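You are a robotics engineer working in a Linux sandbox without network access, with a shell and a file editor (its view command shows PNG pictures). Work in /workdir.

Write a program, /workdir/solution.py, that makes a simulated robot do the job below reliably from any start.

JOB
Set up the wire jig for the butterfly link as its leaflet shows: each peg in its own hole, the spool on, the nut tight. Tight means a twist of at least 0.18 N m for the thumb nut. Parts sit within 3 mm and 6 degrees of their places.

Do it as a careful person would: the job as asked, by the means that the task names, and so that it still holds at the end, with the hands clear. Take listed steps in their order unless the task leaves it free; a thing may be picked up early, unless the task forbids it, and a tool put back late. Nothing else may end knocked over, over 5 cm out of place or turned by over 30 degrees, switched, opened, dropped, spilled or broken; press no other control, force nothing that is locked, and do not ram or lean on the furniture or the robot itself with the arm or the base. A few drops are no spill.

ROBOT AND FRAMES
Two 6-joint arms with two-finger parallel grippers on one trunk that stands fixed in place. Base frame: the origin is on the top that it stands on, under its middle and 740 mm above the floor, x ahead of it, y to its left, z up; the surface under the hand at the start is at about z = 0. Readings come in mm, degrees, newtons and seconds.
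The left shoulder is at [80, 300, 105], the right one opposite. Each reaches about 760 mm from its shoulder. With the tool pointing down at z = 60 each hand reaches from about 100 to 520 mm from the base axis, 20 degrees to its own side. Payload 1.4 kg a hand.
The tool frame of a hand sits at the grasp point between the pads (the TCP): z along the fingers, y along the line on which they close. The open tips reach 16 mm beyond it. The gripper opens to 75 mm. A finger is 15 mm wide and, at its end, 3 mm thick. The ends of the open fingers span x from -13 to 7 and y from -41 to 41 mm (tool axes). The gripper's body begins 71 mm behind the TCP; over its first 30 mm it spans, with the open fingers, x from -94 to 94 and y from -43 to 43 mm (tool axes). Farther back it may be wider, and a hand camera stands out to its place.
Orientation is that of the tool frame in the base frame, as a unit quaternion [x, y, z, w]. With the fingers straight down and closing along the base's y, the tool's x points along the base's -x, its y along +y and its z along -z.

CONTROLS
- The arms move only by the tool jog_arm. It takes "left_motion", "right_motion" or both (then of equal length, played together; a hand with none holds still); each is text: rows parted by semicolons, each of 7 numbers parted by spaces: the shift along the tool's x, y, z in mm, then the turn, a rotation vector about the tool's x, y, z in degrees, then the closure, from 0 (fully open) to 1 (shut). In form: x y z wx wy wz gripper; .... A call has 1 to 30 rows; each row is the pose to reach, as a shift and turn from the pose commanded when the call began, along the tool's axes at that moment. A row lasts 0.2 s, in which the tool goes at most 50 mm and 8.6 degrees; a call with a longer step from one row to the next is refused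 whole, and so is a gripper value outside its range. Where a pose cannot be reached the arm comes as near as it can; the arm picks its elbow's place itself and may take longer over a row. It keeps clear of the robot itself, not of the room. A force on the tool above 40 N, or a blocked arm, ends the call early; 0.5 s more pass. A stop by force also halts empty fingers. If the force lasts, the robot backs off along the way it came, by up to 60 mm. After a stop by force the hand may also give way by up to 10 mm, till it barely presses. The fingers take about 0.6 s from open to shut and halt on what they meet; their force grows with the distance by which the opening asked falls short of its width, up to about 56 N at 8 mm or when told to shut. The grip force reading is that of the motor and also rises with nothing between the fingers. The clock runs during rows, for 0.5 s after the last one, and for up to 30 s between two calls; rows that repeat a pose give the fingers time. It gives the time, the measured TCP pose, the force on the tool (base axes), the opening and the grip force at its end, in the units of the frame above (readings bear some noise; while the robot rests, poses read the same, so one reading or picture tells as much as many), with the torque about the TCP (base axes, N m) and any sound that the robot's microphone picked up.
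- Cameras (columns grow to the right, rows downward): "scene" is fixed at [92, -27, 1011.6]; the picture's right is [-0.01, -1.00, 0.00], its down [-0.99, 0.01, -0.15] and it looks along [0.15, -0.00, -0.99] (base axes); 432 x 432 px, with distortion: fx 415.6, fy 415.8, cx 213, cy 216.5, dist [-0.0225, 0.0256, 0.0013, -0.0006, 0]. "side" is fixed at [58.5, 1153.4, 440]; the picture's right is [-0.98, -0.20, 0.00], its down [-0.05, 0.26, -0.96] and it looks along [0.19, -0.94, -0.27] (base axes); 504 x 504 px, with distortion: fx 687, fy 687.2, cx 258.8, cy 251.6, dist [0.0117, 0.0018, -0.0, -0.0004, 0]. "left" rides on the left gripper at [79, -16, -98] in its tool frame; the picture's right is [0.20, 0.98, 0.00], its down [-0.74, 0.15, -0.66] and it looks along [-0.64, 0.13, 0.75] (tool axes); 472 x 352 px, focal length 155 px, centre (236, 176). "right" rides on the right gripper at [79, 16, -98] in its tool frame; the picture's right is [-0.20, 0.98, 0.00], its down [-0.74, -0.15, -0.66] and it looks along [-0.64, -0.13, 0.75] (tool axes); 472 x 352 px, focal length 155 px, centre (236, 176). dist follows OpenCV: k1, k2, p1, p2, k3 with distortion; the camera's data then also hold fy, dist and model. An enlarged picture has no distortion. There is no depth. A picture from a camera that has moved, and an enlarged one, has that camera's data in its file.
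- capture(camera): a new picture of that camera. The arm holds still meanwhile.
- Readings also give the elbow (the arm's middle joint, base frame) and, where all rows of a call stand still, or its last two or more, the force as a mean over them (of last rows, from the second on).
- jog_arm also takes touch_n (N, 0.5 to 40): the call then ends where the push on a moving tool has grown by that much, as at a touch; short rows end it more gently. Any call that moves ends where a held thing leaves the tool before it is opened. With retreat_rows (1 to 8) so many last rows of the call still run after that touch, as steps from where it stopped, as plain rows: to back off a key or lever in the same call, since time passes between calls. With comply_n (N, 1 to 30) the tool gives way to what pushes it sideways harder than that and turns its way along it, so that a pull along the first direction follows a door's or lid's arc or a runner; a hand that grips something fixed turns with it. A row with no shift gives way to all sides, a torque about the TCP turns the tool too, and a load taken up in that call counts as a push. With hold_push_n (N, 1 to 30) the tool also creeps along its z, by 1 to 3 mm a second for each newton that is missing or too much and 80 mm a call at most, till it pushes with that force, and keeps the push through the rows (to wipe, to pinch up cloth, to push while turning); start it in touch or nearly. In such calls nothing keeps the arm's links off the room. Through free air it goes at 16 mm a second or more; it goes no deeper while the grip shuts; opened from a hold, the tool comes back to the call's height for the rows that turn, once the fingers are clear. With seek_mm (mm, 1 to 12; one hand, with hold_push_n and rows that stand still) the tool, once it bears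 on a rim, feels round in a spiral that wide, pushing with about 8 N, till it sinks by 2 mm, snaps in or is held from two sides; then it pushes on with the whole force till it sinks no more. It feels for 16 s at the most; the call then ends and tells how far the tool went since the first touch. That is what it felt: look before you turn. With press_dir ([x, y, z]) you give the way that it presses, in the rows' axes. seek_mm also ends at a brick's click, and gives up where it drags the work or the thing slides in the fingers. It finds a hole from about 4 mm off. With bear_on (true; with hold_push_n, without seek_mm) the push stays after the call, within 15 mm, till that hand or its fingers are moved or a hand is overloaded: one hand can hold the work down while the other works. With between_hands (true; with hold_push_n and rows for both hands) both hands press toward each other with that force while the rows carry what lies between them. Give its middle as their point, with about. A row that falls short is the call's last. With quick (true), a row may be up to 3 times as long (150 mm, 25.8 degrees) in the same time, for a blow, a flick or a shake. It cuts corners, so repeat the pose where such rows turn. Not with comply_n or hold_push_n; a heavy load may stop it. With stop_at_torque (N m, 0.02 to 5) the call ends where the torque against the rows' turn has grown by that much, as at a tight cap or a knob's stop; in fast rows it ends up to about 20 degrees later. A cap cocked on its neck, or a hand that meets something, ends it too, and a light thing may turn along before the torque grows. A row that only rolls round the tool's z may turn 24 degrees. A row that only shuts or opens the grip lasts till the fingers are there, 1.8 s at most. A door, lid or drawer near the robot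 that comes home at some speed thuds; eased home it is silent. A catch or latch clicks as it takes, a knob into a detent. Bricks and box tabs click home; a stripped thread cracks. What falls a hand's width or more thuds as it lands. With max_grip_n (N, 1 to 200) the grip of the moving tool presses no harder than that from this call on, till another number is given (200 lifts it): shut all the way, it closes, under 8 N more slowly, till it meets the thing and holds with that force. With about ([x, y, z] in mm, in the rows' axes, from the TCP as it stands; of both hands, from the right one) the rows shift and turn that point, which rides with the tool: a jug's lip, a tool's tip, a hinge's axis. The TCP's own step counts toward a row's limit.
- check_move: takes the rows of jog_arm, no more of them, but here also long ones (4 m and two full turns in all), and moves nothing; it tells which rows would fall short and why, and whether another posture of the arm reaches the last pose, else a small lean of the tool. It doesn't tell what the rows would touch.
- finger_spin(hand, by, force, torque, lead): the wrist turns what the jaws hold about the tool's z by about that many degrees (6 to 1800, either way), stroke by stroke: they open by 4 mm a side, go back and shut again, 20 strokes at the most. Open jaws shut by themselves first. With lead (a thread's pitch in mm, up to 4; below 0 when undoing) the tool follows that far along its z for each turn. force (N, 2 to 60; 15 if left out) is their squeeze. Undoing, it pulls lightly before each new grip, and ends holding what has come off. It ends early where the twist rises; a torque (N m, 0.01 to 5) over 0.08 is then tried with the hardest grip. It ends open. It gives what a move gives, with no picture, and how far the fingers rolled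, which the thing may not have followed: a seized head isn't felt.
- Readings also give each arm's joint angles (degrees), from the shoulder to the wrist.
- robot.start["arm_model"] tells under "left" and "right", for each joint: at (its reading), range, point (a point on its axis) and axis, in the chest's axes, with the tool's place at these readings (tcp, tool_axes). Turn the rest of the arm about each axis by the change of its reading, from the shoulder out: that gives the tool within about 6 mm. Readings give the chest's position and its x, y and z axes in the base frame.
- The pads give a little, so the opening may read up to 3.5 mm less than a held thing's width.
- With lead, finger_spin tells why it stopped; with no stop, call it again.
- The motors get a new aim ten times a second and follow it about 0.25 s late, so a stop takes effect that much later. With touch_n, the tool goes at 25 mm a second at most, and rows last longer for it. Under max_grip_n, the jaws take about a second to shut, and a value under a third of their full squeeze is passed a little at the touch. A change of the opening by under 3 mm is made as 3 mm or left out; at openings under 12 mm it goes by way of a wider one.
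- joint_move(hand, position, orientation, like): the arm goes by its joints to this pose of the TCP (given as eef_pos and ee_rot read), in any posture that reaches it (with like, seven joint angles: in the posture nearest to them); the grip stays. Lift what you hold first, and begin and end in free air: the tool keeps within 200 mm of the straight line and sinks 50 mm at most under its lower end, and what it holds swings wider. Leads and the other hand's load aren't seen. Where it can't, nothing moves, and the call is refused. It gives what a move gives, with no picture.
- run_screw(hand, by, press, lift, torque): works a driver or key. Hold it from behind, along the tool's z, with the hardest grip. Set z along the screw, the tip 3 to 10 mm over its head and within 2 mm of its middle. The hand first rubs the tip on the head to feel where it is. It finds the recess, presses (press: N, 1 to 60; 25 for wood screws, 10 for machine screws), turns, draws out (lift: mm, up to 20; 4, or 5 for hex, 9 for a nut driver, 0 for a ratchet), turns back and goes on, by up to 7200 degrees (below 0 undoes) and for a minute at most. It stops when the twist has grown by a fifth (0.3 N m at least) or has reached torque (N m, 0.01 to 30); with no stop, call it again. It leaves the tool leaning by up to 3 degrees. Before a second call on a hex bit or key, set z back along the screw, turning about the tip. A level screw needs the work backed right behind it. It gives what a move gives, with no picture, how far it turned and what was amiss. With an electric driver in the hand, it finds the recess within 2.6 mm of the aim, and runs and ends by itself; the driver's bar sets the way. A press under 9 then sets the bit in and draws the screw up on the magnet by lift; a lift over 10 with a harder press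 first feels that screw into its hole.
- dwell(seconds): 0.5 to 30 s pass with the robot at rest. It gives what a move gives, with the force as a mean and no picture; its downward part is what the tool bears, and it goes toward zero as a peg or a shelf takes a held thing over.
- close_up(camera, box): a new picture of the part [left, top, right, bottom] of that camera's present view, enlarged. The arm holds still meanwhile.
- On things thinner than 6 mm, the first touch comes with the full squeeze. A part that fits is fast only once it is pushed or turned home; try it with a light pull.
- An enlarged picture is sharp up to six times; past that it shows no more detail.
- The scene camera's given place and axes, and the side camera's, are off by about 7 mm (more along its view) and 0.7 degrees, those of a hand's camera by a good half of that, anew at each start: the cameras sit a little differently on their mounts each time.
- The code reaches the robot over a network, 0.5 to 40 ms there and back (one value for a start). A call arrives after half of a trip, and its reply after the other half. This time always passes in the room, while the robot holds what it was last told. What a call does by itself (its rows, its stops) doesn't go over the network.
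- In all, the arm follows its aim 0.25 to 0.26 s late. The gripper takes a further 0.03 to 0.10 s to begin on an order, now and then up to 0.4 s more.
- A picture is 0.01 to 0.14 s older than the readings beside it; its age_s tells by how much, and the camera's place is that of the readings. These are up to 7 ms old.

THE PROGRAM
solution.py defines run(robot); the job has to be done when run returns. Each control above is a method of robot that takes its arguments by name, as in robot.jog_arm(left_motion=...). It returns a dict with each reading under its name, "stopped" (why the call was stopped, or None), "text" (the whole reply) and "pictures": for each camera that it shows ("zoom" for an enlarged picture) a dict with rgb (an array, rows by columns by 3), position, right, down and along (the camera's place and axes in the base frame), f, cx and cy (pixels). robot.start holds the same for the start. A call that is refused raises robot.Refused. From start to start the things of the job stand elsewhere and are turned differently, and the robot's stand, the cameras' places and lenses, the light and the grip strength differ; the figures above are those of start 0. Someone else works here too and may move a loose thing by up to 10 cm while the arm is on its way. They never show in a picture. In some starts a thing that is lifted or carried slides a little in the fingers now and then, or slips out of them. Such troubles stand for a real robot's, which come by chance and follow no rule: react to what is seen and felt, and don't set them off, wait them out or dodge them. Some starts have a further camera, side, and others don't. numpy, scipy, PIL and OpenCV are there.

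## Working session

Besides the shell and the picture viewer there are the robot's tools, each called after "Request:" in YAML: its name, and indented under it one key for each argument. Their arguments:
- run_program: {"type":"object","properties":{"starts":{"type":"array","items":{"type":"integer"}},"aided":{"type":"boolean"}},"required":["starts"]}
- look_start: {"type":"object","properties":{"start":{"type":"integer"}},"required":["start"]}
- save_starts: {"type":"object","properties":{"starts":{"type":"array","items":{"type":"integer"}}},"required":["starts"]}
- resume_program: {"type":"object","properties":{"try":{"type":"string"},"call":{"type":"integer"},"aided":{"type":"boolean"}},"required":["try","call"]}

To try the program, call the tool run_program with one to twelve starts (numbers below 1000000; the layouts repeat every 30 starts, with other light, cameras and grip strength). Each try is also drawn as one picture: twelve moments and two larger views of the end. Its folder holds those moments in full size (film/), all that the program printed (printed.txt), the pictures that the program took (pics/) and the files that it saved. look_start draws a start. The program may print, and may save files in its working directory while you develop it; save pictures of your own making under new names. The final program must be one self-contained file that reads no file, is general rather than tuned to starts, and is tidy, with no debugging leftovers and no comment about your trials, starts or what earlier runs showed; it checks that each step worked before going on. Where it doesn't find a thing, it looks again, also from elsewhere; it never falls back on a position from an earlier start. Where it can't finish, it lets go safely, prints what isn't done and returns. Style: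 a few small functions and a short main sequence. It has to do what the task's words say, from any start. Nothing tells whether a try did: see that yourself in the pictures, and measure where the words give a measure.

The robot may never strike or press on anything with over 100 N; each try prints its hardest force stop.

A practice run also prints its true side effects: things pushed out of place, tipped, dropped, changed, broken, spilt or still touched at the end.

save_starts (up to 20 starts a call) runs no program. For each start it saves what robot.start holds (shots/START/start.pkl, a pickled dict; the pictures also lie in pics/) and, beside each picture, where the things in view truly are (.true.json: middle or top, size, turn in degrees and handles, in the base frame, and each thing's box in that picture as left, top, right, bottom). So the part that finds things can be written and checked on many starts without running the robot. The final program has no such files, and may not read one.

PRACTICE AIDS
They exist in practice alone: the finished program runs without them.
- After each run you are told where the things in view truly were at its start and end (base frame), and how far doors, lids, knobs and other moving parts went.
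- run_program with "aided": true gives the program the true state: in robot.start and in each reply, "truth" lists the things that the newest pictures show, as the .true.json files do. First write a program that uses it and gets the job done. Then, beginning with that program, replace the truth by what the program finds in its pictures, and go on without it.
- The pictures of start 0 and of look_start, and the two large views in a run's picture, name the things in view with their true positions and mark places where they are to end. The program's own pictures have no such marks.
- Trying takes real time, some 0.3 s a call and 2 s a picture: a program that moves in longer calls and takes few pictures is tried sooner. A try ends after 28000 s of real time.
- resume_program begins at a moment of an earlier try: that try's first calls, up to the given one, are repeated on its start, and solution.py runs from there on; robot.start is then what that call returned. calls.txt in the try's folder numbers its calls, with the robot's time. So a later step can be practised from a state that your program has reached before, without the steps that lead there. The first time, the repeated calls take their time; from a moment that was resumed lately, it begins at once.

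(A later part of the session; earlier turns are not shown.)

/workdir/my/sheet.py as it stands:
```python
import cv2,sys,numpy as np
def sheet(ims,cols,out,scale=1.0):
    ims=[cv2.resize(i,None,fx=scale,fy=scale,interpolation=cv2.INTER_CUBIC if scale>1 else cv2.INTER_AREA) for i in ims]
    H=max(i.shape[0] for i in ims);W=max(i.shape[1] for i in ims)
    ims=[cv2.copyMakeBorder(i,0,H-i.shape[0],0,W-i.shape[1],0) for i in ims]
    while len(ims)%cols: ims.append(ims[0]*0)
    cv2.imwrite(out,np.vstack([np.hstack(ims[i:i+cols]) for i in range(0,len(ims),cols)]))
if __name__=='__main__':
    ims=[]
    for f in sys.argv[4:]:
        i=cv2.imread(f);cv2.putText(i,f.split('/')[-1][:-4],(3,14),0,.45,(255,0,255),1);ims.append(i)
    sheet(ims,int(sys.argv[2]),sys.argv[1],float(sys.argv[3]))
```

```bash
cd /workdir && cat src/s6_grasp.py
```

```text
# ---------------------------------------------------------------- choosing how to hold a part

@dataclass
class Stance:
    """A way for an arm to have a part between its fingers."""
    cost: float
    arm: Arm = None
    hold: np.ndarray = None
    pose: np.ndarray = None
    opening: float = OPEN
    way: np.ndarray = None
    ready: np.ndarray = None


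def cheapest(stances):
    return min(stances, key=lambda stance: stance.cost, default=Stance(np.inf))


def body_hold(kind, pitch):
    """The part in the tool frame, held by its body with the fingers pitched against its axis."""
    return Part(kind, shift(PADS) @ turn("y", pitch - 180))


def stem_hold(kind, pitch):
    """The part in the tool frame, held by its stem: from the side at a pitch of -90, from below at -180."""
    shape = SHAPES[kind]
    off_body = 1.1 if shape.bore else np.interp(pitch, [-150, -90], [3.8, 2.4])
    past_corner = [np.interp(pitch, [-180, -135, -90], [-6, 0, 3.5]), 0, shape.half + off_body]
    return Part(kind, shift([7, 0, TIP]) @ turn("y", pitch - 180) @ shift(past_corner))


def face_hold(kind, lean):
    """A disc in the tool frame, held near its rim by its faces: squarely at a lean of 90 either way."""
    shape = SHAPES[kind]
    bite = min(8, shape.radius - shape.stem_radius - .5)
    return Part(kind, shift([PADS[0], 0, TIP - bite / 2]) @ turn("x", lean) @ shift([0, np.sign(lean) * (shape.radius - bite / 2), 0]))


def by_faces(hold):
    return abs(hold.axis[1]) > .7


def by_stem(hold):
    return (hold.centre - PADS) @ hold.axis > hold.shape.half + 2


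def within_reach(hold):
    """The points of the part's surface that do not lie beyond the fingertips."""
    points = apply(hold.pose, hold.shape.surface())
    return points[points[:, 2] < max(TIP, points[:, 2].min() + 4)] if by_faces(hold) else points


def width(hold):
    return 2 * hold.shape.stem_radius if by_stem(hold) else np.ptp(within_reach(hold)[:, 1])


def looseness(hold):
    """A cost for fingers that touch the part near their edges, or not opposite each other."""
    points = within_reach(hold)
    touched = [points[across > across.max() - .3] for across in (points[:, 1], -points[:, 1])]
    first, second = (np.linspace(patch, patch.mean(0), 3).reshape(-1, 3) for patch in touched)
    bites = [np.minimum.reduce([TIP - z, 7 - x, x - finger_back(z)]) for x, _, z in (first.T, second.T)]
    askew = norm(unit(first[:, None] - second)[..., ::2], axis=2)
    return (np.exp(2.5 - np.minimum.outer(*bites)) + (askew / .25) ** 4).min()


def strain(arm, *postures):
    """A cost for postures near a joint's end, with the elbow stretched or folded, or with the wrist rolled."""
    return sum(.12 * max(0, 14 - arm.slack(joints)) + max(0, .05 * (58 - joints[2]), .25 * (joints[2] - 144)) + .003 * abs(joints[5])
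               for joints in postures)


def crowding(arm, part, pose, opening):
    """A cost for how near the hand, with its fingers about the part, comes to other things."""
    hand = hand_spheres(opening, arm.side)
    gaps = room_distance(arm.cell, apply(pose, hand[:, :3]), [part]) - hand[:, 3]
    return .15 * np.exp(-gaps / 2.5).sum() + np.exp(2.7 - gaps.min())


def way_up(pose):
    """The steepest way up between the fingers."""
    return unit(UP - pose[:3, 1] * pose[2, 1])


def eased(arm, part, hold, pose):
    """The cost of having the fingers about the part, with the opening and the slight shift that suit the room best."""
    options, fixed = [], by_stem(hold) or hold is arm.held
    offsets = [(0, 0)] if fixed else [(0, 0), (2, 0), (4, 0), (2, 3.5 * np.sign(pose[2, 0]))]
    for play, (rise, aside) in itertools.product([8] if by_stem(hold) and part.shape.bore else [13, 8], offsets):
        moved, opening = shift(rise * way_up(pose) + aside * pose[:3, 0]) @ pose, width(hold) + play
        cost = crowding(arm, part, moved, opening) + .1 * (rise ** 2 + aside ** 2 + 13 - play)
        if cost < 30 and not fixed:
            cost += looseness(Part(part.kind, inv(moved) @ part.pose))
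        options.append((cost, moved, opening))
        if not .5 < cost < 1e5:
            break
    return min(options, key=lambda option: option[0])


def hand_view(arm, pose):
    """The view that the hand's camera would have at that pose."""
    return View(arm.cell.robot.start["pictures"][arm.name], pose @ arm.lens, arm)


def holes_in_sight(arm, pose, seat):
    """How many of the jig's holes show past the fingers, the pegs and the part, as that comes down to its seat."""
    above = shift((entry_height(seat) + 7) * UP)
    view = hand_view(arm, above @ pose)
    view.opening = 2 * seat.shape.radius
    sights = HOLES + (view.eye - HOLES) * np.linspace(0, .6, 20)[:, None, None]
    screens = [Part(seat.kind, above @ seat.pose)] + [part for part in arm.cell.parts if part.fitted]
    return (view.shows(HOLES) & np.all([part.distance(sights) > 3 for part in screens], axis=(0, 1))).sum()


def blindness(arm, pose, part):
    """A cost for what the camera would miss of the part and, at a seat, of the jig's holes."""
    points, steps = apply(part.pose, part.shape.surface()[::7]), np.arange(0, 90, 5)[:, None]
    sights = points + unit(apply(pose, arm.lens[:3, 3]) - points) * steps[..., None]
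    inside = room_distance(arm.cell, sights.reshape(-1, 3), [part]).reshape(len(steps), -1) < np.minimum(.3 * steps, 4 * (not part.fitted))
    hidden = (inside.any(0) & ~inside[0]).mean()
    return 12 * hidden + .5 * max(0, 18 - holes_in_sight(arm, pose, part)) if part.fitted else 30 * hidden


def elbow_room(arm, joints, hand, part):
    """How far the arm keeps from the room and from the other arm, when that is parked."""
    other = arm.cell.other(arm)
    parked = other.spheres(other.parked, hand_spheres(OPEN, other.side)[::3])
    return min(clearance(arm, joints, hand, [part]), gap_between(arm.spheres(joints, hand), parked) - 25)


def leeway(arm, pose, joints, opening):
    """The hand's room from the robot itself on the way down to the pose, given its camera's last correction."""
    room = np.inf
    for back in (0, 15, 30):
        joints = arm.solve(inv(arm.local) @ shift(back * way_up(pose)) @ pose, joints, margin=0.)
        room = -99. if joints is None else min(room, self_room(arm, joints, hand_spheres(opening, arm.side)))
        if abs(room) > 30:
            break
    return room


def stance_at(arm, part, cost, pose, opening, back=40., limit=30.):
    """The stance with the tool at that pose, coming from above. The arm's troubles add to its cost."""
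    hand, way = hand_spheres(opening, arm.side), way_up(pose)
    joints = arm.solve(pose) if cost < limit else None
    ready = None if joints is None else arm.solve(shift(back * way) @ pose, joints)
    if ready is None:
        return Stance(np.inf)
    room = min(elbow_room(arm, ready, hand, part) - 3, elbow_room(arm, joints, hand[hand[:, 2] < -70], part),
               leeway(arm, pose, joints, opening))
    if np.exp(1 - room / 3) > limit:
        return Stance(np.inf)
    failed = sum(norm(unscrew(inv(pose) @ other)) < 35 for other in arm.cell.failures)
    cost += strain(arm, joints, ready) + blindness(arm, pose, part) + np.exp(1 - room / 3) + 4 * abs(pose[2, 1]) + 3 * failed ** 2
    return Stance(cost, arm, Part(part.kind, inv(pose) @ part.pose), pose, opening, way, ready)


def best_stance(arm, part, hold, back=40.):
    """The best way for the arm to hold the part so."""
    poses = [part.pose @ turn("z", angle) @ inv(hold.pose) for angle in range(0, 360, 15)]
    return cheapest(stance_at(arm, part, *eased(arm, part, hold, pose), back) for pose in poses if pose[2, 2] < -.6)


def any_stance(arm, part):
    """The best way to lift a part out of a tight place, however askew it then lies in the fingers."""
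    def grip(heading, lean_x, lean_y, aside, depth):
        pose = screw([*part.centre, lean_x, lean_y, 0]) @ tool_pose(0 * UP, heading) @ shift([aside, 0, depth] - PADS)
        across = apply(inv(pose) @ part.pose, part.shape.surface())[:, 1]
        pose, opening = pose @ shift([0, (across.min() + across.max()) / 2, 0]), np.round(np.ptp(across)) + 9
        hold = Part(part.kind, inv(pose) @ part.pose)
        return crowding(arm, part, pose, opening) + looseness(hold) + 5 * hold.axis[1] ** 2, pose, opening

    def badness(values):
        option = grip(*values)
        return min(stance_at(arm, part, *option, limit=1e5).cost, 1e6 + option[0])

    ranges = [[(first, first + 90), (-40, 40), (-40, 40), (-5, 5), (-5, 8)] for first in range(0, 360, 90)]
    found = [differential_evolution(badness, bounds, popsize=8, maxiter=30, tol=0, polish=False, seed=0).x for bounds in ranges]
    return cheapest(stance_at(arm, part, *grip(*values)) for values in found)


def entry_height(seat):
    """How far above its seat a part begins to enter the hole or to pass over the stud."""
    shape = seat.shape
    return STUD_TOP - seat.centre[2] + shape.half + shape.stem if shape.bore else shape.stem


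def seat_stance(arm, seat, hold):
    return best_stance(arm, seat, hold, entry_height(seat) + (14 if seat.shape.bore else 28))


def body_pitches(kind):
    return [0] if kind == "nut" else [0, 10, -10, 20, -20, 30, -30, 40]


def best_hold(arm, seat):
    """The cost of fitting a part with this arm if it may hold it as it likes, and that hold."""
    holds = [(.06 * abs(pitch), body_hold(seat.kind, pitch)) for pitch in body_pitches(seat.kind)[:6]]
    return min(((cost + seat_stance(arm, seat, hold).cost, hold) for cost, hold in holds), key=lambda option: option[0])


def holds_for(part):
    """Holds that lead on, the best first: (cost, hold, whether the part can go straight to its seat)."""
    kind, pitches = part.kind, body_pitches(None)
    holds = [(.06 * abs(pitch), body_hold(kind, pitch), True) for pitch in body_pitches(kind)]
    if part.shape.stem and part.tilt > (130 if part.shape.bore else 75):
        holds += [(8 + (.3 if part.shape.bore else .05) * abs(pitch + part.tilt), stem_hold(kind, pitch), False)
                  for pitch in range(-90, -181 - 30 * (kind != "nut"), -15)]
    if part.shape.bore or part.tilt > 20:
        middles = {0 if part.tilt < 110 else 180: 16, 90: 22, -90: 22} if part.shape.bore else {90: 16, -90: 16}
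        holds += [(cost + .06 * abs(pitch), body_hold(kind, middle + pitch), False)
                  for middle, cost in middles.items() for pitch in pitches]
    if kind in ("collar", "nut") and 25 < part.tilt < 155:
        holds += [(23 + .1 * abs(lean), face_hold(kind, side + lean), False) for side in (90, -90) for lean in (0, 12, -12)]
    return sorted(holds, key=lambda hold: hold[0])


def plan_grasp(cell, parts, seat):
    """The part that is easiest to bring to the seat, and the stance in which to take it."""
    best, onward = (np.inf, None, None), {}
    options = [(*hold, part) for part in parts for hold in holds_for(part)]
    for (cost, hold, direct, part), arm in itertools.product(sorted(options, key=lambda option: option[0]), cell.arms):
        key = arm, by_stem(hold) or hold.pose.tobytes()
        if cost < best[0] and key not in onward and (direct or by_stem(hold)):
            onward[key] = seat_stance(arm, seat, hold).cost if direct else min(best_hold(cell.other(arm), seat)[0], 6)
        cost += onward.get(key, np.inf) if direct or by_stem(hold) else 0
        if cost < best[0]:
            stance = best_stance(arm, part, hold)
            best = min(best, (cost + stance.cost, part, stance), key=lambda option: option[0])
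    for part, arm in itertools.product(parts, cell.arms):
        if best[0] > 37:
            stance = any_stance(arm, part)
            best = min(best, (33 + stance.cost, part, stance), key=lambda option: option[0])
    if best[1] is None:
        cell.attempt = parts[0].pose
        raise Trouble(f"no way to take the {seat.name}")
    note('plan', seat.kind, best[1].centre, round(best[1].tilt), best[2].arm.name, 'cost', best[0], best[2].cost, 'hold', best[2].hold.centre, best[2].hold.axis, 'open', best[2].opening, best[2].ready)  #dbg
    return best[1:]


def plan_rest(arm):
    """A free place on the board to lay the held part: how it is put there, how it comes to rest, and the stance."""
    cell, kind = arm.cell, arm.held.kind
    around = np.vstack([radius * directions(30, 90)[-12:] for radius in (0, 12, 24, 38)])
    places = np.array([[x, y, BOARD[1, 2]] for x in range(-215, 240, 15) for y in range(-55, 160, 15)], float)
    free = [place for place in places if room_distance(cell, place + 6 * UP + around).min() > 5]
    free = sorted(free, key=lambda place: norm(place) + abs(norm(place - arm.foot) - 330))[:40:4]
    for tilt in (0, 15, 30, 180, 165, 150, 45, 135) if arm.held.shape.bore else (90, 0, 180, 60, 120):
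        options, rest_tilt = [], 180 * (tilt > 90) if arm.held.shape.bore or tilt % 180 == 0 else 90
        next_hold = stem_hold(kind, -rest_tilt) if rest_tilt and arm.held.shape.stem else body_hold(kind, rest_tilt)
        for place, heading in itertools.product(free, range(0, 360 if tilt % 180 else 1, 30)):
            put, rest = (resting(kind, (turn("z", heading) @ turn("y", angle))[:3, 2], place + 100 * UP, -UP)
                         for angle in (tilt, rest_tilt))
            stance = best_stance(arm, put, arm.held, 30)
            if stance.cost < 15:
                again = cheapest(best_stance(other, rest, next_hold) for other in cell.arms)
                options.append((stance.cost + again.cost, put, rest, stance))
                if options[-1][0] < 4 + .3 * len(options):
                    break
        if options:
            return min(options, key=lambda option: option[0])[1:]
    raise Trouble(f"nowhere to lay the {arm.held.name}")


def plan_meeting(giver, seat):
    """Postures in which the other arm can take, by its body, the part that the giver holds by its stem."""
    cell, taker = giver.cell, giver.cell.other(giver)
    hold = best_hold(taker, seat)[1]
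    hold.pose = shift([0, 0, 1.5 * (hold.shape.bore > 0)]) @ hold.pose
    opening, best = width(hold) + 14, (Stance(np.inf), None, None)

    def postures(arm, held, place, hand):
        for angle in range(0, 360, 20):
            pose = place @ turn("z", angle) @ inv(held.pose)
            joints = arm.solve(pose, margin=8.) if pose[2, 2] < .35 else None
            ready = None if joints is None else arm.solve(pose @ shift([0, 0, -45]), joints)
            if ready is not None and min(clearance(arm, posture, hand) for posture in (joints, ready)) > 20:
                centres, radii = arm.spheres(joints, hand[hand[:, 2] < -20])
                yield pose, joints, ready, (centres, radii)

    for (x, z), dip, swing in itertools.product(((290, 130), (240, 170), (330, 200)), (45, 25, 65, 5), (0, 25, -25)):
        centre = apply(cell.base, [x, 0, z])
        place = tool_pose(centre, heading_from(taker, centre) + swing * taker.side - 20 * taker.side, 90 - dip) @ turn("y", 180)
        gives = list(postures(giver, giver.held, place, hand_spheres(giver.opening, giver.side)))
        takes = postures(taker, hold, place, hand_spheres(opening + 25, taker.side)) if gives else []
        for (_, given, _, giver_spheres), (pose, joints, ready, spheres) in itertools.product(gives, takes):
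            gap = gap_between(giver_spheres, spheres)
            cost = strain(giver, given) + strain(taker, joints, ready) + 5 * np.exp(-gap / 12)
            if gap > 8 and cost < best[0].cost:
                best = Stance(cost, taker, hold, pose, opening, -pose[:3, 2], ready), given, gap
        if best[0].cost < 1.2:
            break
    if best[1] is None:
        raise Trouble("the hands cannot meet")
    note('meeting', best[0].cost, best[2], best[0].pose[:3, 3], best[0].way, best[0].ready, best[1])  #dbg
    return best[:2]
```

```bash
cd /workdir && my/n.sh 051_start4024 495 600; grep -nE "plan |did not get" runs/051_start4024/notes.txt | tail -4 | cut -c1-220; cat src/s3_arm.py src/s4_plan.py
```

```text
497 jig 19 [0.71 1.36 0.58 0.05 -0.01 0.19]
498 SEATED spool [0.71 0.17 -0.49] 0.15 2.11
498 plan collar [-256.0 103.3 13.5] 44 left cost 32.5 8.38 hold [0.5 -2.29 24.7] [-0 -0.98 -0.21] open 18.3 [54.5 4.34 122.9 84.5 85.4 -86.3]
507 sight collar [-270.0 103.0 13.] raw 14.3 moved [-13.9 -0.31 -0.5] tilt 41.1 turned 3.37 score 1.50
507 leeway 44.9
507 plan collar [-270.0 103.0 13.] 41 right cost 30.5 7.59 hold [0.5 -0 27.] [-0 1 -0.] open 17.0 [63.5 49.5 63.7 41.9 45.4 33.2]
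520 sight collar [-261.6 105.3 13.5] raw 9.66 moved [8.33 2.25 0.5] tilt 47.0 turned 6.03 score 1.06
520 leeway 66.6
524 sight collar [-270.9 101.4 13.1] raw 20.6 moved [-0.89 -1.58 -0.38] tilt 44.8 turned 2.35 score 0.95
535 sight collar [-270.4 100.5 12.0] raw 16.2 moved [0.44 -0.96 -1.05] tilt 51.6 turned 7.65 score 0.91
543 sight collar [-271.9 101.0 13.3] raw 15.8 moved [-1.48 0.58 1.29] tilt 43.0 turned 9.46 score 0.91
549 sight collar [-275.3 98.3 14.1] raw 12.1 moved [-3.45 -2.77 0.78] tilt 26.3 turned 16.7 score 1.15
555 closing [0.65 -3.05 -0.16] [0 1 0.01]
556 TROUBLE the collar is not in the fingers
564 jig moved [0.13 0.32 0 0 0 -0.01]
565 still [1.78,1.8,1.81,1.82,1.78,1.8,1.82,1.84]
577 survey nut [([-202,-39,20.0],0,1.33),([-271,103,12.0],30,0.52),([66,15,39.0],33,0.27),([148,25,38.0],107,0.32)]
581 survey collar [([-272,104,4.0],0,1.45),([38,-21,43.0],90,0.2),([7,-2,44.0],75,0.36),([-103,36,43.0],90,0.0)]
587 jig 16 [-0.3 -1.96 2.39 0.37 0.17 0.92]
588 SEATED collar [-5.39 -7 -7.48] 1.17 -0.17
588 TROUBLE no way to take the collar
593 jig moved [0.01 0.03 0 0 0 -0.]
594 still [1.78,1.8,1.81,1.83,1.79,1.79,1.83,1.84]
393:1274 plan collar [-274.06  103.99    7.  ] 10 left cost 54.79 21.79 hold [-4.5   0.   16.62] [ 0.3  -0.03 -0.95] open 39.00 [ 28.19 -10.09 134.45  74.74  89.42  21.15]
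429:1528 plan collar [-274.03  104.41    4.5 ] 0 left cost 68.67 35.67 hold [-4.44  0.   16.93] [ 0.52 -0.03 -0.85] open 39.00 [ 15.74   1.15 131.88  76.02  83.17   4.75]
432:1532 plan collar [-285.19   96.4     7.  ] 10 left cost 53.86 20.86 hold [ 2.36  0.   16.97] [ 0.31  0.02 -0.95] open 39.00 [ 28.02 -15.99 137.26  74.53  90.73  28.91]
441:1567 TROUBLE the left hand did not get there
# ---------------------------------------------------------------- the arms

JOINTS = [0, 1, 3, 4, 5, 6]
OPEN = 75.
TIP = 16.
STAND_PLATE = np.array([[-38., -102, 0], [38, 102, 4]])
PADS = np.array([.5, 0, TIP - 4])
ASKED_STOPS = {"stop_at_torque": "torque", "seek_mm": "sank", "touch_n": "as was asked"}


def finger_back(z):
    """Tool x of a finger's sloping edge; its straight edge, toward the camera, is at x = 7."""
    return np.interp(z, [-50, -38, -14, TIP], [-97, -56, -28.5, -5])


@functools.lru_cache(maxsize=300)
def hand_spheres(opening, side):
    """Spheres (x, y, z, radius) that outline the hand in the tool frame, padded away from the tips."""
    spheres = []
    for z, sign in itertools.product([16, 13, 10, 6, 2, -3, -9, -16, -24, -32, -40, -50, -60], (-1, 1)):
        thickness, pad = 3 + (TIP - z) * .25, (TIP - z) * .06
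        for x in np.linspace(finger_back(z), 7, 4 + int((TIP - z) / 10)):
            spheres += [(x, sign * (opening / 2 + y), z, pad) for y in (0, thickness)]
    reach = max(38., opening / 2 + 18)
    spheres += [(x, y * reach, -73, 16) for x in (-82, -55, -28, -2) for y in (-1, -.5, 0, .5, 1)]
    spheres += [(-43, 0, z, 36) for z in (-105, -135, -165, -195)] + [(-82, 0, -102, 24)]
    spheres += [(x, -side * 12, -120 + x * .12, 12) for x in (5, 25, 45, 65)] + [(84, -side * 20, -110, 26)]
    return np.array(spheres, float)


def camera_pose(picture):
    axes = np.column_stack([picture["right"], picture["down"], picture["along"]])
    return frame(Rotation.from_matrix(axes).as_matrix(), picture["position"])


class Arm:
    """One arm: its kinematics, the errors found in them, and its moves."""

    def __init__(self, cell, name):
        self.cell, self.name, self.side = cell, name, 1 if name == "left" else -1
        start = cell.robot.start
        model = start["arm_model"][name]
        self.home, self.limits = np.array(model["at"])[JOINTS], np.array(model["range"])[JOINTS]
        self.points = np.array(model["point"])[JOINTS] + start["chest position"]
        self.axes = unit(np.array(model["axis"])[JOINTS])
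        self.home_pose = frame(Rotation.from_matrix(np.array(model["tool_axes"]).T).as_matrix(),
                               np.add(model["tcp"], start["chest position"]))
        self.mount = inv(self.reading) @ camera_pose(start["pictures"][name])
        self.lens, self.offsets, self.stand_error = self.mount, np.zeros(6), np.zeros(3)
        self.tool_error, self.local = np.eye(4), np.eye(4)
        self.parked = self.folded(0)
        self.closure, self.held, self.idle_force = 0., None, 0.

    @property
    def reading(self):
        state = self.cell.state
        return frame(Rotation.from_quat(state[self.name + "_ee_rot"]).as_matrix(), state[self.name + "_eef_pos"])

    @property
    def joints(self):
        return np.array(self.cell.state[self.name + "_joint angles"])[JOINTS]

    @property
    def opening(self):
        return self.cell.state[self.name + "_opening"]

    @property
    def force(self):
        return self.cell.base[:3, :3] @ self.cell.state[self.name + "_ft_force"]

    @property
    def twist(self):
        """The torque against a clockwise turn about the upright."""
        return self.cell.state[self.name + "_moment"][2]

    @property
    def pose(self):
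        return self.local @ self.corrected(self.reading, self.joints)

    @property
    def load(self):
        """The held part as it lies in the room."""
        return Part(self.held.kind, self.pose @ self.held.pose)

    @property
    def base(self):
        return self.cell.base @ shift(self.stand_error)

    @property
    def foot(self):
        return apply(self.base, self.points[0])

    def folded(self, swing):
        """The posture that is folded over the stand and swung outward by so many degrees."""
        return np.array([swing * self.side * self.axes[0, 2], -35, 108, 80, 90, 0])

    def chain(self, joints):
        """The tool's pose and each joint's point and axis in the base frame."""
        rotation, position, points, axes = np.eye(3), np.zeros(3), [], []
        for point, axis, angle in zip(self.points, self.axes, np.radians(joints - self.home)):
            points.append(rotation @ point + position)
            axes.append(rotation @ axis)
            rotation = rotation @ cv2.Rodrigues(axis * angle)[0]
            position = points[-1] - rotation @ point
        return frame(rotation, position) @ self.home_pose, np.array(points), np.array(axes)

    def forward(self, joints):
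        return self.base @ self.chain(joints + self.offsets)[0] @ self.tool_error

    def corrected(self, reading, joints):
        """Where the tool truly is when the motors read this pose."""
        return self.forward(joints) @ inv(self.chain(joints)[0]) @ reading

    def solve(self, pose, near=None, margin=3.):
        """The joint readings that put the tool at the pose, or None."""
        goal = inv(self.base) @ pose @ inv(self.tool_error)
        if near is None:
            away = goal[:3, 3] - 150 * goal[:3, 2] - self.points[0]
            near = np.array([np.degrees(np.arctan2(away[1], away[0])) * self.axes[0, 2], 20, 85, 55, 90, 0])
        joints, weight, last = near.copy(), np.array([1, 1, 1, 3, 3, 3.]), np.inf
        for _ in range(30):
            tool, points, axes = self.chain(joints + self.offsets)
            twist = np.degrees(cv2.Rodrigues(goal[:3, :3] @ tool[:3, :3].T)[0][:, 0])
            error = np.r_[goal[:3, 3] - tool[:3, 3], twist] * weight
            if norm(error) < .03:
                return joints
            if abs(last - norm(error)) < .005 * last:
                break
            last = norm(error)
            slope = np.vstack([np.radians(np.cross(axes, tool[:3, 3] - points)).T, axes.T]) * weight[:, None]
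            step = np.linalg.solve(slope.T @ slope + .02 * np.eye(6), slope.T @ error)
            joints = np.clip(joints + step * min(1, 35 / np.abs(step).max()),
                             self.limits[:, 0] + margin, self.limits[:, 1] - margin)
        return None

    def slack(self, joints):
        """Degrees to the nearest joint limit."""
        return np.minimum(joints - self.limits[:, 0], self.limits[:, 1] - joints).min()

    def spheres(self, joints, hand):
        """The hand's spheres and those of the links, placed in the room."""
        tool, points, _ = self.chain(joints + self.offsets)
        links = np.vstack([np.linspace(points[1], points[2], 5)[2:4], np.linspace(points[2], points[3], 5), points[4]])
        centres = apply(self.base, np.vstack([apply(tool @ self.tool_error, hand[:, :3]), links]))
        return centres, np.r_[hand[:, 3], [45.] * len(links)]

    def rows(self, steps):
        return "; ".join(" ".join(f"{value:.3f}" for value in (*step, self.closure)) for step in steps)

    def jog(self, steps, **options):
        """Play the rows; gives whether they ended early in a way that the options ask for."""
        stopped = self.cell.call("jog_arm", **{self.name + "_motion": self.rows(steps)}, **options)["stopped"]
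        if stopped and not any(words in stopped for option, words in ASKED_STOPS.items() if option in options):
            raise Trouble(stopped)
        return bool(stopped)

    def steps_to(self, poses):
        """The rows that take the tool from where it is through the poses."""
        joints, steps = self.joints, []
        for pose in poses:
            joints = self.solve(inv(self.local) @ pose, joints, margin=0.)
            if joints is None:
                raise Trouble(f"the {self.name} arm cannot reach there")
            steps.append(unscrew(inv(self.reading) @ self.chain(joints)[0]))
        return steps

    def glide(self, step, **options):
        """Go in a straight line and let the joints come to rest."""
        count = int(np.clip(np.ceil(max(norm(step[:3]) / 10, norm(step[3:]) / 6)), 1, 28))
        return self.jog([step * min(i + 1, count) / count for i in range(count + 2)], **options)

    def move(self, pose, **options):
        return self.glide(*self.steps_to([pose]), **options)

    def nudge(self, vector, **options):
        """Shift the tool without turning it, so that the wrist's friction stays as it is."""
        return self.glide(np.r_[vector @ self.pose[:3, :3], 0, 0, 0], **options)

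    def roll(self, centre, angle, **options):
        """Turn the tool clockwise about the upright through the centre."""
        angles = np.linspace(0, angle, int(np.ceil(abs(angle) / 7.5)) + 1)[1:]
        steps = self.steps_to([turned(self.pose, centre, part_way) for part_way in angles])
        return self.jog(steps + steps[-1:], **options)

    def settle(self, pose, within):
        """Go gently to the pose and make up for what the soft joints leave undone. Ease off at a touch."""
        gain = np.interp(self.joints[2], [35, 65], [.3, .7])
        for _ in range(6):
            miss = apply(pose, PADS) - apply(self.pose, PADS)
            if norm(miss) > 6 or norm(unscrew(inv(self.pose) @ pose)[3:]) > 1.8:
                touched = self.move(pose, touch_n=14)
            else:
                touched = norm(miss) > within and self.nudge(gain * miss, touch_n=14)
            if touched or self.force[2] > self.idle_force + 7:
                note('TOUCH', apply(pose, PADS) - apply(self.pose, PADS), self.force, self.idle_force)  #dbg
                self.nudge(2 * UP)
                self.check_arrival(pose, 6)
                pose = shift(max(1, (self.pose - pose)[2, 3]) * UP) @ pose
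        self.check_arrival(pose, 6)

    def check_arrival(self, pose, within):
        if norm((self.pose - pose)[:3, 3]) > within:
            raise Trouble(f"the {self.name} hand did not get there")

    def follow(self, path):
        """Go through a row of joint readings in stretches, each of which makes up for the drift of the last."""
        self.local, planned = np.eye(4), self.reading
        for stretch in np.array_split(path, int(np.ceil(len(path) / 7))):
            drift, poses = unscrew(inv(planned) @ self.reading), [self.chain(joints)[0] for joints in stretch]
            rows = max(len(poses), norm(drift[:3]) / 10, norm(drift[3:]) / 1.2)
            self.jog([unscrew(inv(self.reading) @ pose @ screw(drift * (1 - row / rows))) for row, pose in enumerate(poses, 1)])
            self.check_arrival(self.forward(stretch[-1]), 30)
            planned = poses[-1]
        self.idle_force = self.force[2]

    def grip(self, opening, **options):
        self.closure = float(np.clip(1 - opening / OPEN, 0, 1))
        self.jog([np.zeros(6)] * 2, **options)


# ---------------------------------------------------------------- keeping clear of things

def room_distance(cell, points, ignore=()):
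    """Distance from each point to the table, the wall, the furniture, the robot's stands and the parts."""
    x, y, z = points.T
    leaflet = np.maximum.reduce([(LEAFLET_FOOT - y) * np.cos(LEAFLET_LEAN) + z * np.sin(LEAFLET_LEAN),
                                 LEAFLET_SPAN[0] - x, x - LEAFLET_SPAN[1], z - 270])
    in_base = apply(inv(cell.base), points)
    found = [z, SIDE_WALL - x, leaflet, cylinder_distance(points - STUD * [1, 1, 0], 4, 0, STUD_TOP),
             cylinder_distance(in_base, 56, 0, 45), cylinder_distance(in_base, 40, 0, 90),
             cylinder_distance(in_base + np.outer(z, [.35, 0, 0]), 35, 0, 1000)]
    found += [box_distance(points, box) for box in (BOARD, PLATE, RACK, BASKET)]
    for arm in cell.arms:
        at_stand = in_base - (arm.points[0] + arm.stand_error) * [1, 1, 0]
        found += [box_distance(at_stand, STAND_PLATE), cylinder_distance(at_stand, 40, 0, 60), cylinder_distance(at_stand, 55, 60, 140)]
    around = np.array([points.min(0), points.max(0)])
    found += [part.distance(points) for part in cell.parts if part not in ignore and norm(part.centre - part.centre.clip(*around)) < 90]
    return np.min(found, axis=0)


def loaded_hand(arm):
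    """The hand's spheres as it is now, with one for what it holds."""
    hand = hand_spheres(arm.opening, arm.side)
    if arm.held is None:
        return hand
    shape = arm.held.shape
    return np.vstack([hand, [*arm.held.centre, np.hypot(shape.radius, shape.half)],
                      [*apply(arm.held.pose, [0, 0, -shape.half - shape.stem]), shape.stem_radius]])


def self_room(arm, joints, hand):
    """How well the hand keeps from where the robot, wary of its own upper arm, trunk and feet, would stop it."""
    tool, points, _ = arm.chain(joints)
    limbs = [(points[1], points[2], 35), (points[1], points[1] - UP, 43), (0 * UP, 40 * UP, 57)]
    limbs += [(*(other.points[0] + [[9, -79, -25], [9, 79, -25]]), 34) for other in arm.cell.arms]
    return 2 * min((segment_distance(apply(tool, hand[:, :3]), a, b) - radius - hand[:, 3]).min() for a, b, radius in limbs) - 4


def clearance(arm, joints, hand, ignore=()):
    """How far the arm keeps from the room, the trunk and itself."""
    centres, radii = arm.spheres(joints, hand)
    trunk = cylinder_distance(apply(inv(arm.cell.base), centres), 45, 0, 300)
    return min((np.minimum(room_distance(arm.cell, centres, ignore), trunk) - radii).min(), self_room(arm, joints, hand))


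def gap_between(first, second):
    """The least gap between two sets of spheres."""
    (a, radii_a), (b, radii_b) = first, second
    squares = (a * a).sum(1)[:, None] + (b * b).sum(1) - 2 * a @ b.T
    return (np.sqrt(np.maximum(squares, 0)) - radii_a[:, None] - radii_b).min()


def joint_line(arm, start, goal):
    """Joint readings from start to goal, in steps that fit a row and bowed away from the joints' ends."""
    def line(count):
        straight, bow = np.linspace(start, goal, count + 1), np.sin(np.linspace(0, np.pi, count + 1))[:, None]
        inside = straight.clip(arm.limits[:, 0] + 16, arm.limits[:, 1] - 16)
        return straight + bow * min(1, norm(goal - start) / 60) * (inside - straight)

    poses = [arm.chain(joints)[0] for joints in line(8)]
    steps = np.array([unscrew(inv(a) @ b) for a, b in zip(poses, poses[1:])])
    count = int(np.ceil(8 * max(norm(steps[:, :3], axis=1).max() / 36, norm(steps[:, 3:], axis=1).max() / 7, .01)))
    return list(line(count)[1:])


def raised(arm, joints, height):
    """A posture with the tool so much higher, leaning outward if it has to."""
    pose = arm.forward(joints)
    outward = unit((pose[:3, 3] - arm.foot) * [1, 1, 0])
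    for lean in (0, 12, 25):
        goal = screw(np.r_[pose[:3, 3] + height * (UP - .3 * outward), np.cross(outward, UP) * lean]) @ frame(pose[:3, :3])
        found = arm.solve(goal, joints)
        if found is not None:
            return found
    return joints


def travel(arm, goal):
    """Go to a posture by the shortest of some ways that keep clear of everything."""
    start, hand, other = arm.joints, loaded_hand(arm), arm.cell.other(arm)
    other_spheres = other.spheres(other.joints, loaded_hand(other))

    def room(joints):
        return min(clearance(arm, joints, hand), gap_between(arm.spheres(joints, hand), other_spheres))

    def ways():
        yield [start, goal]
        for height in (30, 60, 100):
            first, last = raised(arm, start, height), raised(arm, goal, height)
            yield from ([start, *stops, goal] for stops in ([first, last], [first], [last]))
            yield [start, first, np.r_[(first[0] + last[0]) / 2, -15, 100, 65, 90, (first[5] + last[5]) / 2], last, goal]
            yield [start, first, *[np.r_[joints[0], arm.parked[1:5], joints[5]] for joints in (first, last)], last, goal]

    ends, best = (room(start), room(goal)), (-np.inf, None)
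    for stops in ways():
        path = [joints for a, b in zip(stops, stops[1:]) for joints in joint_line(arm, a, b)]
        checks = np.vstack([np.linspace(a, b, 3)[1:] for a, b in zip([start] + path, path)])
        wanted = np.minimum.reduce([np.full(len(checks), 22.), ends[0] - 2 + 2. * np.arange(len(checks)),
                                    ends[1] - 2 + 2. * np.arange(len(checks))[::-1]])
        spare = min(room(joints) - least for joints, least in zip(checks, wanted))
        best = max(best, (spare, path), key=lambda way: way[0])
        if spare >= 0:
            break
    if best[0] < -14:
        raise Trouble(f"no clear way for the {arm.name} arm")
    arm.follow(best[1])


def choose_parking(arm):
    """Let the folded arm swing outward as far as the wall allows."""
    for swing in (20, 35, 45, 55):
        centres, radii = arm.spheres(arm.folded(swing), loaded_hand(arm))
        if (centres[:, 0] + radii).max() < SIDE_WALL - 30:
            arm.parked = arm.folded(swing)


def park(arm):
    """Fold the arm over its stand, out of the scene camera's way."""
    if np.abs(arm.joints - arm.parked).max() > 5:
        travel(arm, arm.parked)


def unfold(arm):
    """Stretch the parked arm toward where it started, as far as there is room."""
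    way = itertools.takewhile(lambda joints: clearance(arm, joints, loaded_hand(arm)) > 20, joint_line(arm, arm.joints, arm.home))
    arm.follow([arm.joints, *way])


def heading_from(arm, position):
    away = position - arm.foot
    return np.degrees(np.arctan2(away[1], away[0]))
```

```bash
cd /workdir && cat my/off.py my/t65.py my/devlog.py | cut -c1-220; ls runs/051_start4024 | head -20
```

```text
# offline helpers: exec this to get the program's namespace + log loading + replay
import glob,pickle,sys,os,time,json
sys.path.insert(0,'/workdir/my')
from sheet import sheet
exec(compile(''.join(open(f).read() for f in sorted(glob.glob('/workdir/src/s*.py'))),'/workdir/solution.py','exec'))
np.set_printoptions(precision=2, suppress=True, linewidth=200)
def note(*a): print(*a)
def load(run):
    d=glob.glob(f'/workdir/runs/{run}')[-1];st,notes=pickle.load(open(d+'/head.pkl','rb'))
    return st,[x for f in sorted(glob.glob(d+'/log[0-9]*.pkl')) for x in pickle.load(open(f,'rb'))],notes
def kind_of(name):
    for k in SHAPES:
        if k in name and 'cone' not in name: return k
class Replay:
    class Refused(Exception): pass
    def __init__(s,run): s.start,s.log,s.notes=load(run);s.i=0
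    def __getattr__(s,name):
        def f(**k):
            n,kk,r=s.log[s.i];s.i+=1
            assert n==name,(s.i,n,name)
            if isinstance(r,str): raise s.Refused(r)
            return r
        return f
DSS=[1,3,4,9,10,12,13,14,16,17,30]
def ds(s):
    D=pickle.load(open(f'/workdir/my/ds_{s}.pkl','rb'))
    for v in D['fing']+D['tiles']+D['sights']+[t[k] for t in D['th'] for k in('scene','hand') if t[k]]: v.rgb=v.rgb.astype(np.float32)
    return D
def bgr(v): return np.clip(v.rgb,0,255).astype(np.uint8)[...,::-1].copy()
def crop(im,c,h,out=None):
    r=cv2.getRectSubPix(im,(int(2*h),int(2*h)),(float(c[0]),float(c[1])))
    return cv2.resize(r,(out,out),interpolation=cv2.INTER_CUBIC) if out else r
def label(im,s): cv2.putText(im,s,(2,12),0,.4,(255,0,255));return im
def draw(v,p,out=128,rad=30,txt='',least=.2):
    c=v.pixels(p.centre);r=rad*v.f/((p.centre-v.eye)@v.pose[:3,2]);im=crop(bgr(v),c,r,out);k=out/int(2*r)
    pts,px,n,w=outline(p,v);w=w*v.shows(pts)
    for u,ww in zip(px,w):
        if ww>least: cv2.circle(im,tuple(np.round(((u-c)*k+out/2-.5)*16).astype(int)),4,(0,255,0) if ww>.9 else (255,0,255),-1,cv2.LINE_AA,4)
    return label(im,txt)
def shot(*a): pass
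def mkview(e):
    import types
    v=View(e['pic'],e['pose']);v.arm=types.SimpleNamespace(lens=e['lens'],opening=e['opening']);v.opening=e['opening'];return v
def grid(ims,n,f):
    ims=ims+[ims[0]*0]*(-len(ims)%n);cv2.imwrite(f,np.vstack([np.hstack(ims[i:i+n]) for i in range(0,len(ims),n)]))
def at(rb,pts,i):
    """cell just before call i (1-based)"""
    cell=Cell(rb);cell.state=([rb.start]+[x[2] for x in rb.log[:i-1] if 'left_eef_pos' in x[2]])[-1];d=pts[i-1]
    vars(cell).update(d['cell']);cell.parts=[Part(*p) for p in d['parts']]
    for a,(v,h) in zip(cell.arms,d['arms']): vars(a).update(v);a.held=h and Part(*h)
    return cell
def view_at(rb,pts,i):
    cell=at(rb,pts,i);nm,k,r=rb.log[i-1];pic=r['pictures']['zoom']
    if k['camera']=='scene': return cell,View(pic,cell.scene_pose)
    a=cell.arms[k['camera']=='right'];return cell,View(pic,a.local@a.corrected(camera_pose(pic)@inv(a.mount),a.joints)@a.lens,a)
def opened(run):
    d=glob.glob(f'/workdir/runs/{run}')[-1];return Replay(run),pickle.load(open(d+'/points.pkl','rb'))
def nominal(s):
    cell=pickle.load(open(f'/workdir/my/ds_{s}.pkl','rb'))['cell'];cell.failures=[]
    for a in cell.arms: a.local=np.eye(4);a.held=None
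    return cell
exec(open('/workdir/my/off.py').read())
import types
def note(*a): pass
C=pickle.load(open('/workdir/my/cells.pkl','rb'))
def mk(s):
    st,state,d=C[s];cell=Cell(types.SimpleNamespace(start=st));cell.state=state
    vars(cell).update(d['cell']);cell.parts=[Part(*p) for p in d['parts']]
    for a,(v,h) in zip(cell.arms,d['arms']): vars(a).update(v)
    return cell
if __name__=='__main__':
  cases=[];n=0
  for s in C:
    c=mk(s)
    for t in C:
        for p in mk(t).parts:
            n+=1;c.parts=[]
            b=apply(inv(c.base),p.centre);near=min([norm((p.centre-a.foot)[:2]) for a in c.arms]+[norm(b[:2])])
            far=min(norm((p.centre-a.foot)[:2]) for a in c.arms)
            if (near<105 or far>500 or b[0]<40) and room_distance(c,apply(p.pose,p.shape.surface())).min()>-3: cases.append((s,t,p,near,b))
  print(n,len(cases),'own',[(s,p.kind,round(near),b[:2].round().tolist()) for s,t,p,near,b in cases if s==t])
  pickle.dump([(s,t,p.kind,p.pose,near,b) for s,t,p,near,b in cases],open('/workdir/my/cases.pkl','wb'))
  print(np.histogram([c[3] for c in cases],[0,60,70,80,90,105,1000]))
import pickle, time, traceback
np.set_printoptions(precision=2, suppress=True, linewidth=200)
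class Rec:
    def __init__(s, robot):
        s._r = robot; s.start = robot.start; s.Refused = robot.Refused; s.log = []; s.notes = []
    def __getattr__(s, name):
        def f(**k):
            try: r = getattr(s._r, name)(**k)
            except s.Refused as e:
                s.log.append((name, k, str(e))); raise
            s.log.append((name, k, r)); return r
        return f
    def save(s):
        pickle.dump((s.start, s.notes), open('head.pkl', 'wb'))
        for i in range(0, len(s.log), 60): pickle.dump(s.log[i:i+60], open(f'log{i//60:03d}.pkl', 'wb'))
        open('notes.txt', 'w').write('\n'.join(f'{i} {n}' for i, n in s.notes) + '\n')
def note(*a):
    REC.notes.append((len(REC.log), ' '.join(f'{x:.2f}' if isinstance(x, float) else str(x) for x in a)))
def truth(cell):
    tr = cell.robot.start['truth']; return tr if isinstance(tr, list) else tr['things']
def kind_of(name):
    for k in SHAPES:
        if k in name and 'cone' not in name: return k
_run = run
def run(robot):
    global REC
    REC = Rec(robot)
    try: _run(REC)
    except Exception:
        note(traceback.format_exc()); print(traceback.format_exc()[-100:])
    REC.save()
SHOTS = []
def shot(v, p):
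    out = 200; c = v.pixels(p.centre); r = (p.shape.size + 8) * v.f / ((p.centre - v.eye) @ v.pose[:3, 2]); n = max(int(2 * r), 4)
    im = cv2.resize(cv2.getRectSubPix(v.rgb.astype(np.uint8)[..., ::-1].copy(), (n, n), (float(c[0]), float(c[1]))), (out, out), interpolation=cv2.INTER_AREA)
    im = (255 * (im / 255.) ** .75).astype(np.uint8)
    pts, px, _, w = outline(p, v)
    for u, ww in zip(px, w * v.shows(pts)):
        if ww > .2: cv2.circle(im, tuple(np.round(((u - c) * out / n + out / 2 - .5) * 16).astype(int).tolist()), 4, (0, 255, 0) if ww > .9 else (255, 0, 255), -1, cv2.LINE_AA, 4)
    cv2.putText(im, f'{len(REC.log)} {p.score:.2f}', (2, 12), 0, .45, (255, 255, 0)); SHOTS.append(im)
_save = Rec.save
def save(s):
    _save(s)
    for k in range(0, len(SHOTS), 48):
        ims = SHOTS[k:k + 48]; ims += [ims[0] * 0] * (-len(ims) % 8)
        cv2.imwrite(f'shots{k // 48}.jpg', np.vstack([np.hstack(ims[i:i + 8]) for i in range(0, len(ims), 8)]))
Rec.save = save
def freeze(cell):
    P = lambda p: None if p is None else (p.kind, p.pose.copy(), p.score, p.fitted)
    return dict(cell={k: copy.deepcopy(v) for k, v in vars(cell).items() if k not in ('robot', 'state', 'parts', 'arms')}, parts=[P(p) for p in cell.parts],
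                arms=[({k: copy.deepcopy(v) for k, v in vars(a).items() if k not in ('cell', 'held')}, P(a.held)) for a in cell.arms])
def thaw(robot, run, call):
    live = robot.start
    robot.start = pickle.load(open(f'/workdir/runs/{run}/head.pkl', 'rb'))[0]
    d = pickle.load(open(f'/workdir/runs/{run}/points.pkl', 'rb'))[call]
    cell = Cell(robot); cell.state = live if 'left_eef_pos' in live else robot.dwell(seconds=.5)
    vars(cell).update(d['cell']); cell.parts = [Part(*p) for p in d['parts']]
    for a, (v, h) in zip(cell.arms, d['arms']): vars(a).update(v); a.held = h and Part(*h)
    return cell
POINTS = {}
_call = Cell.call
def call(self, control, **arguments):
    POINTS[len(REC.log)] = freeze(self)
    return _call(self, control, **arguments)
Cell.call = call
_save2 = Rec.save
def save(s):
    _save2(s); pickle.dump(POINTS, open('points.pkl', 'wb'))
Rec.save = save
calls.txt
film
film.png
head.pkl
log000.pkl
log001.pkl
log002.pkl
log003.pkl
log004.pkl
log005.pkl
log006.pkl
log007.pkl
log008.pkl
log009.pkl
log010.pkl
log011.pkl
log012.pkl
log013.pkl
log014.pkl
log015.pkl
```

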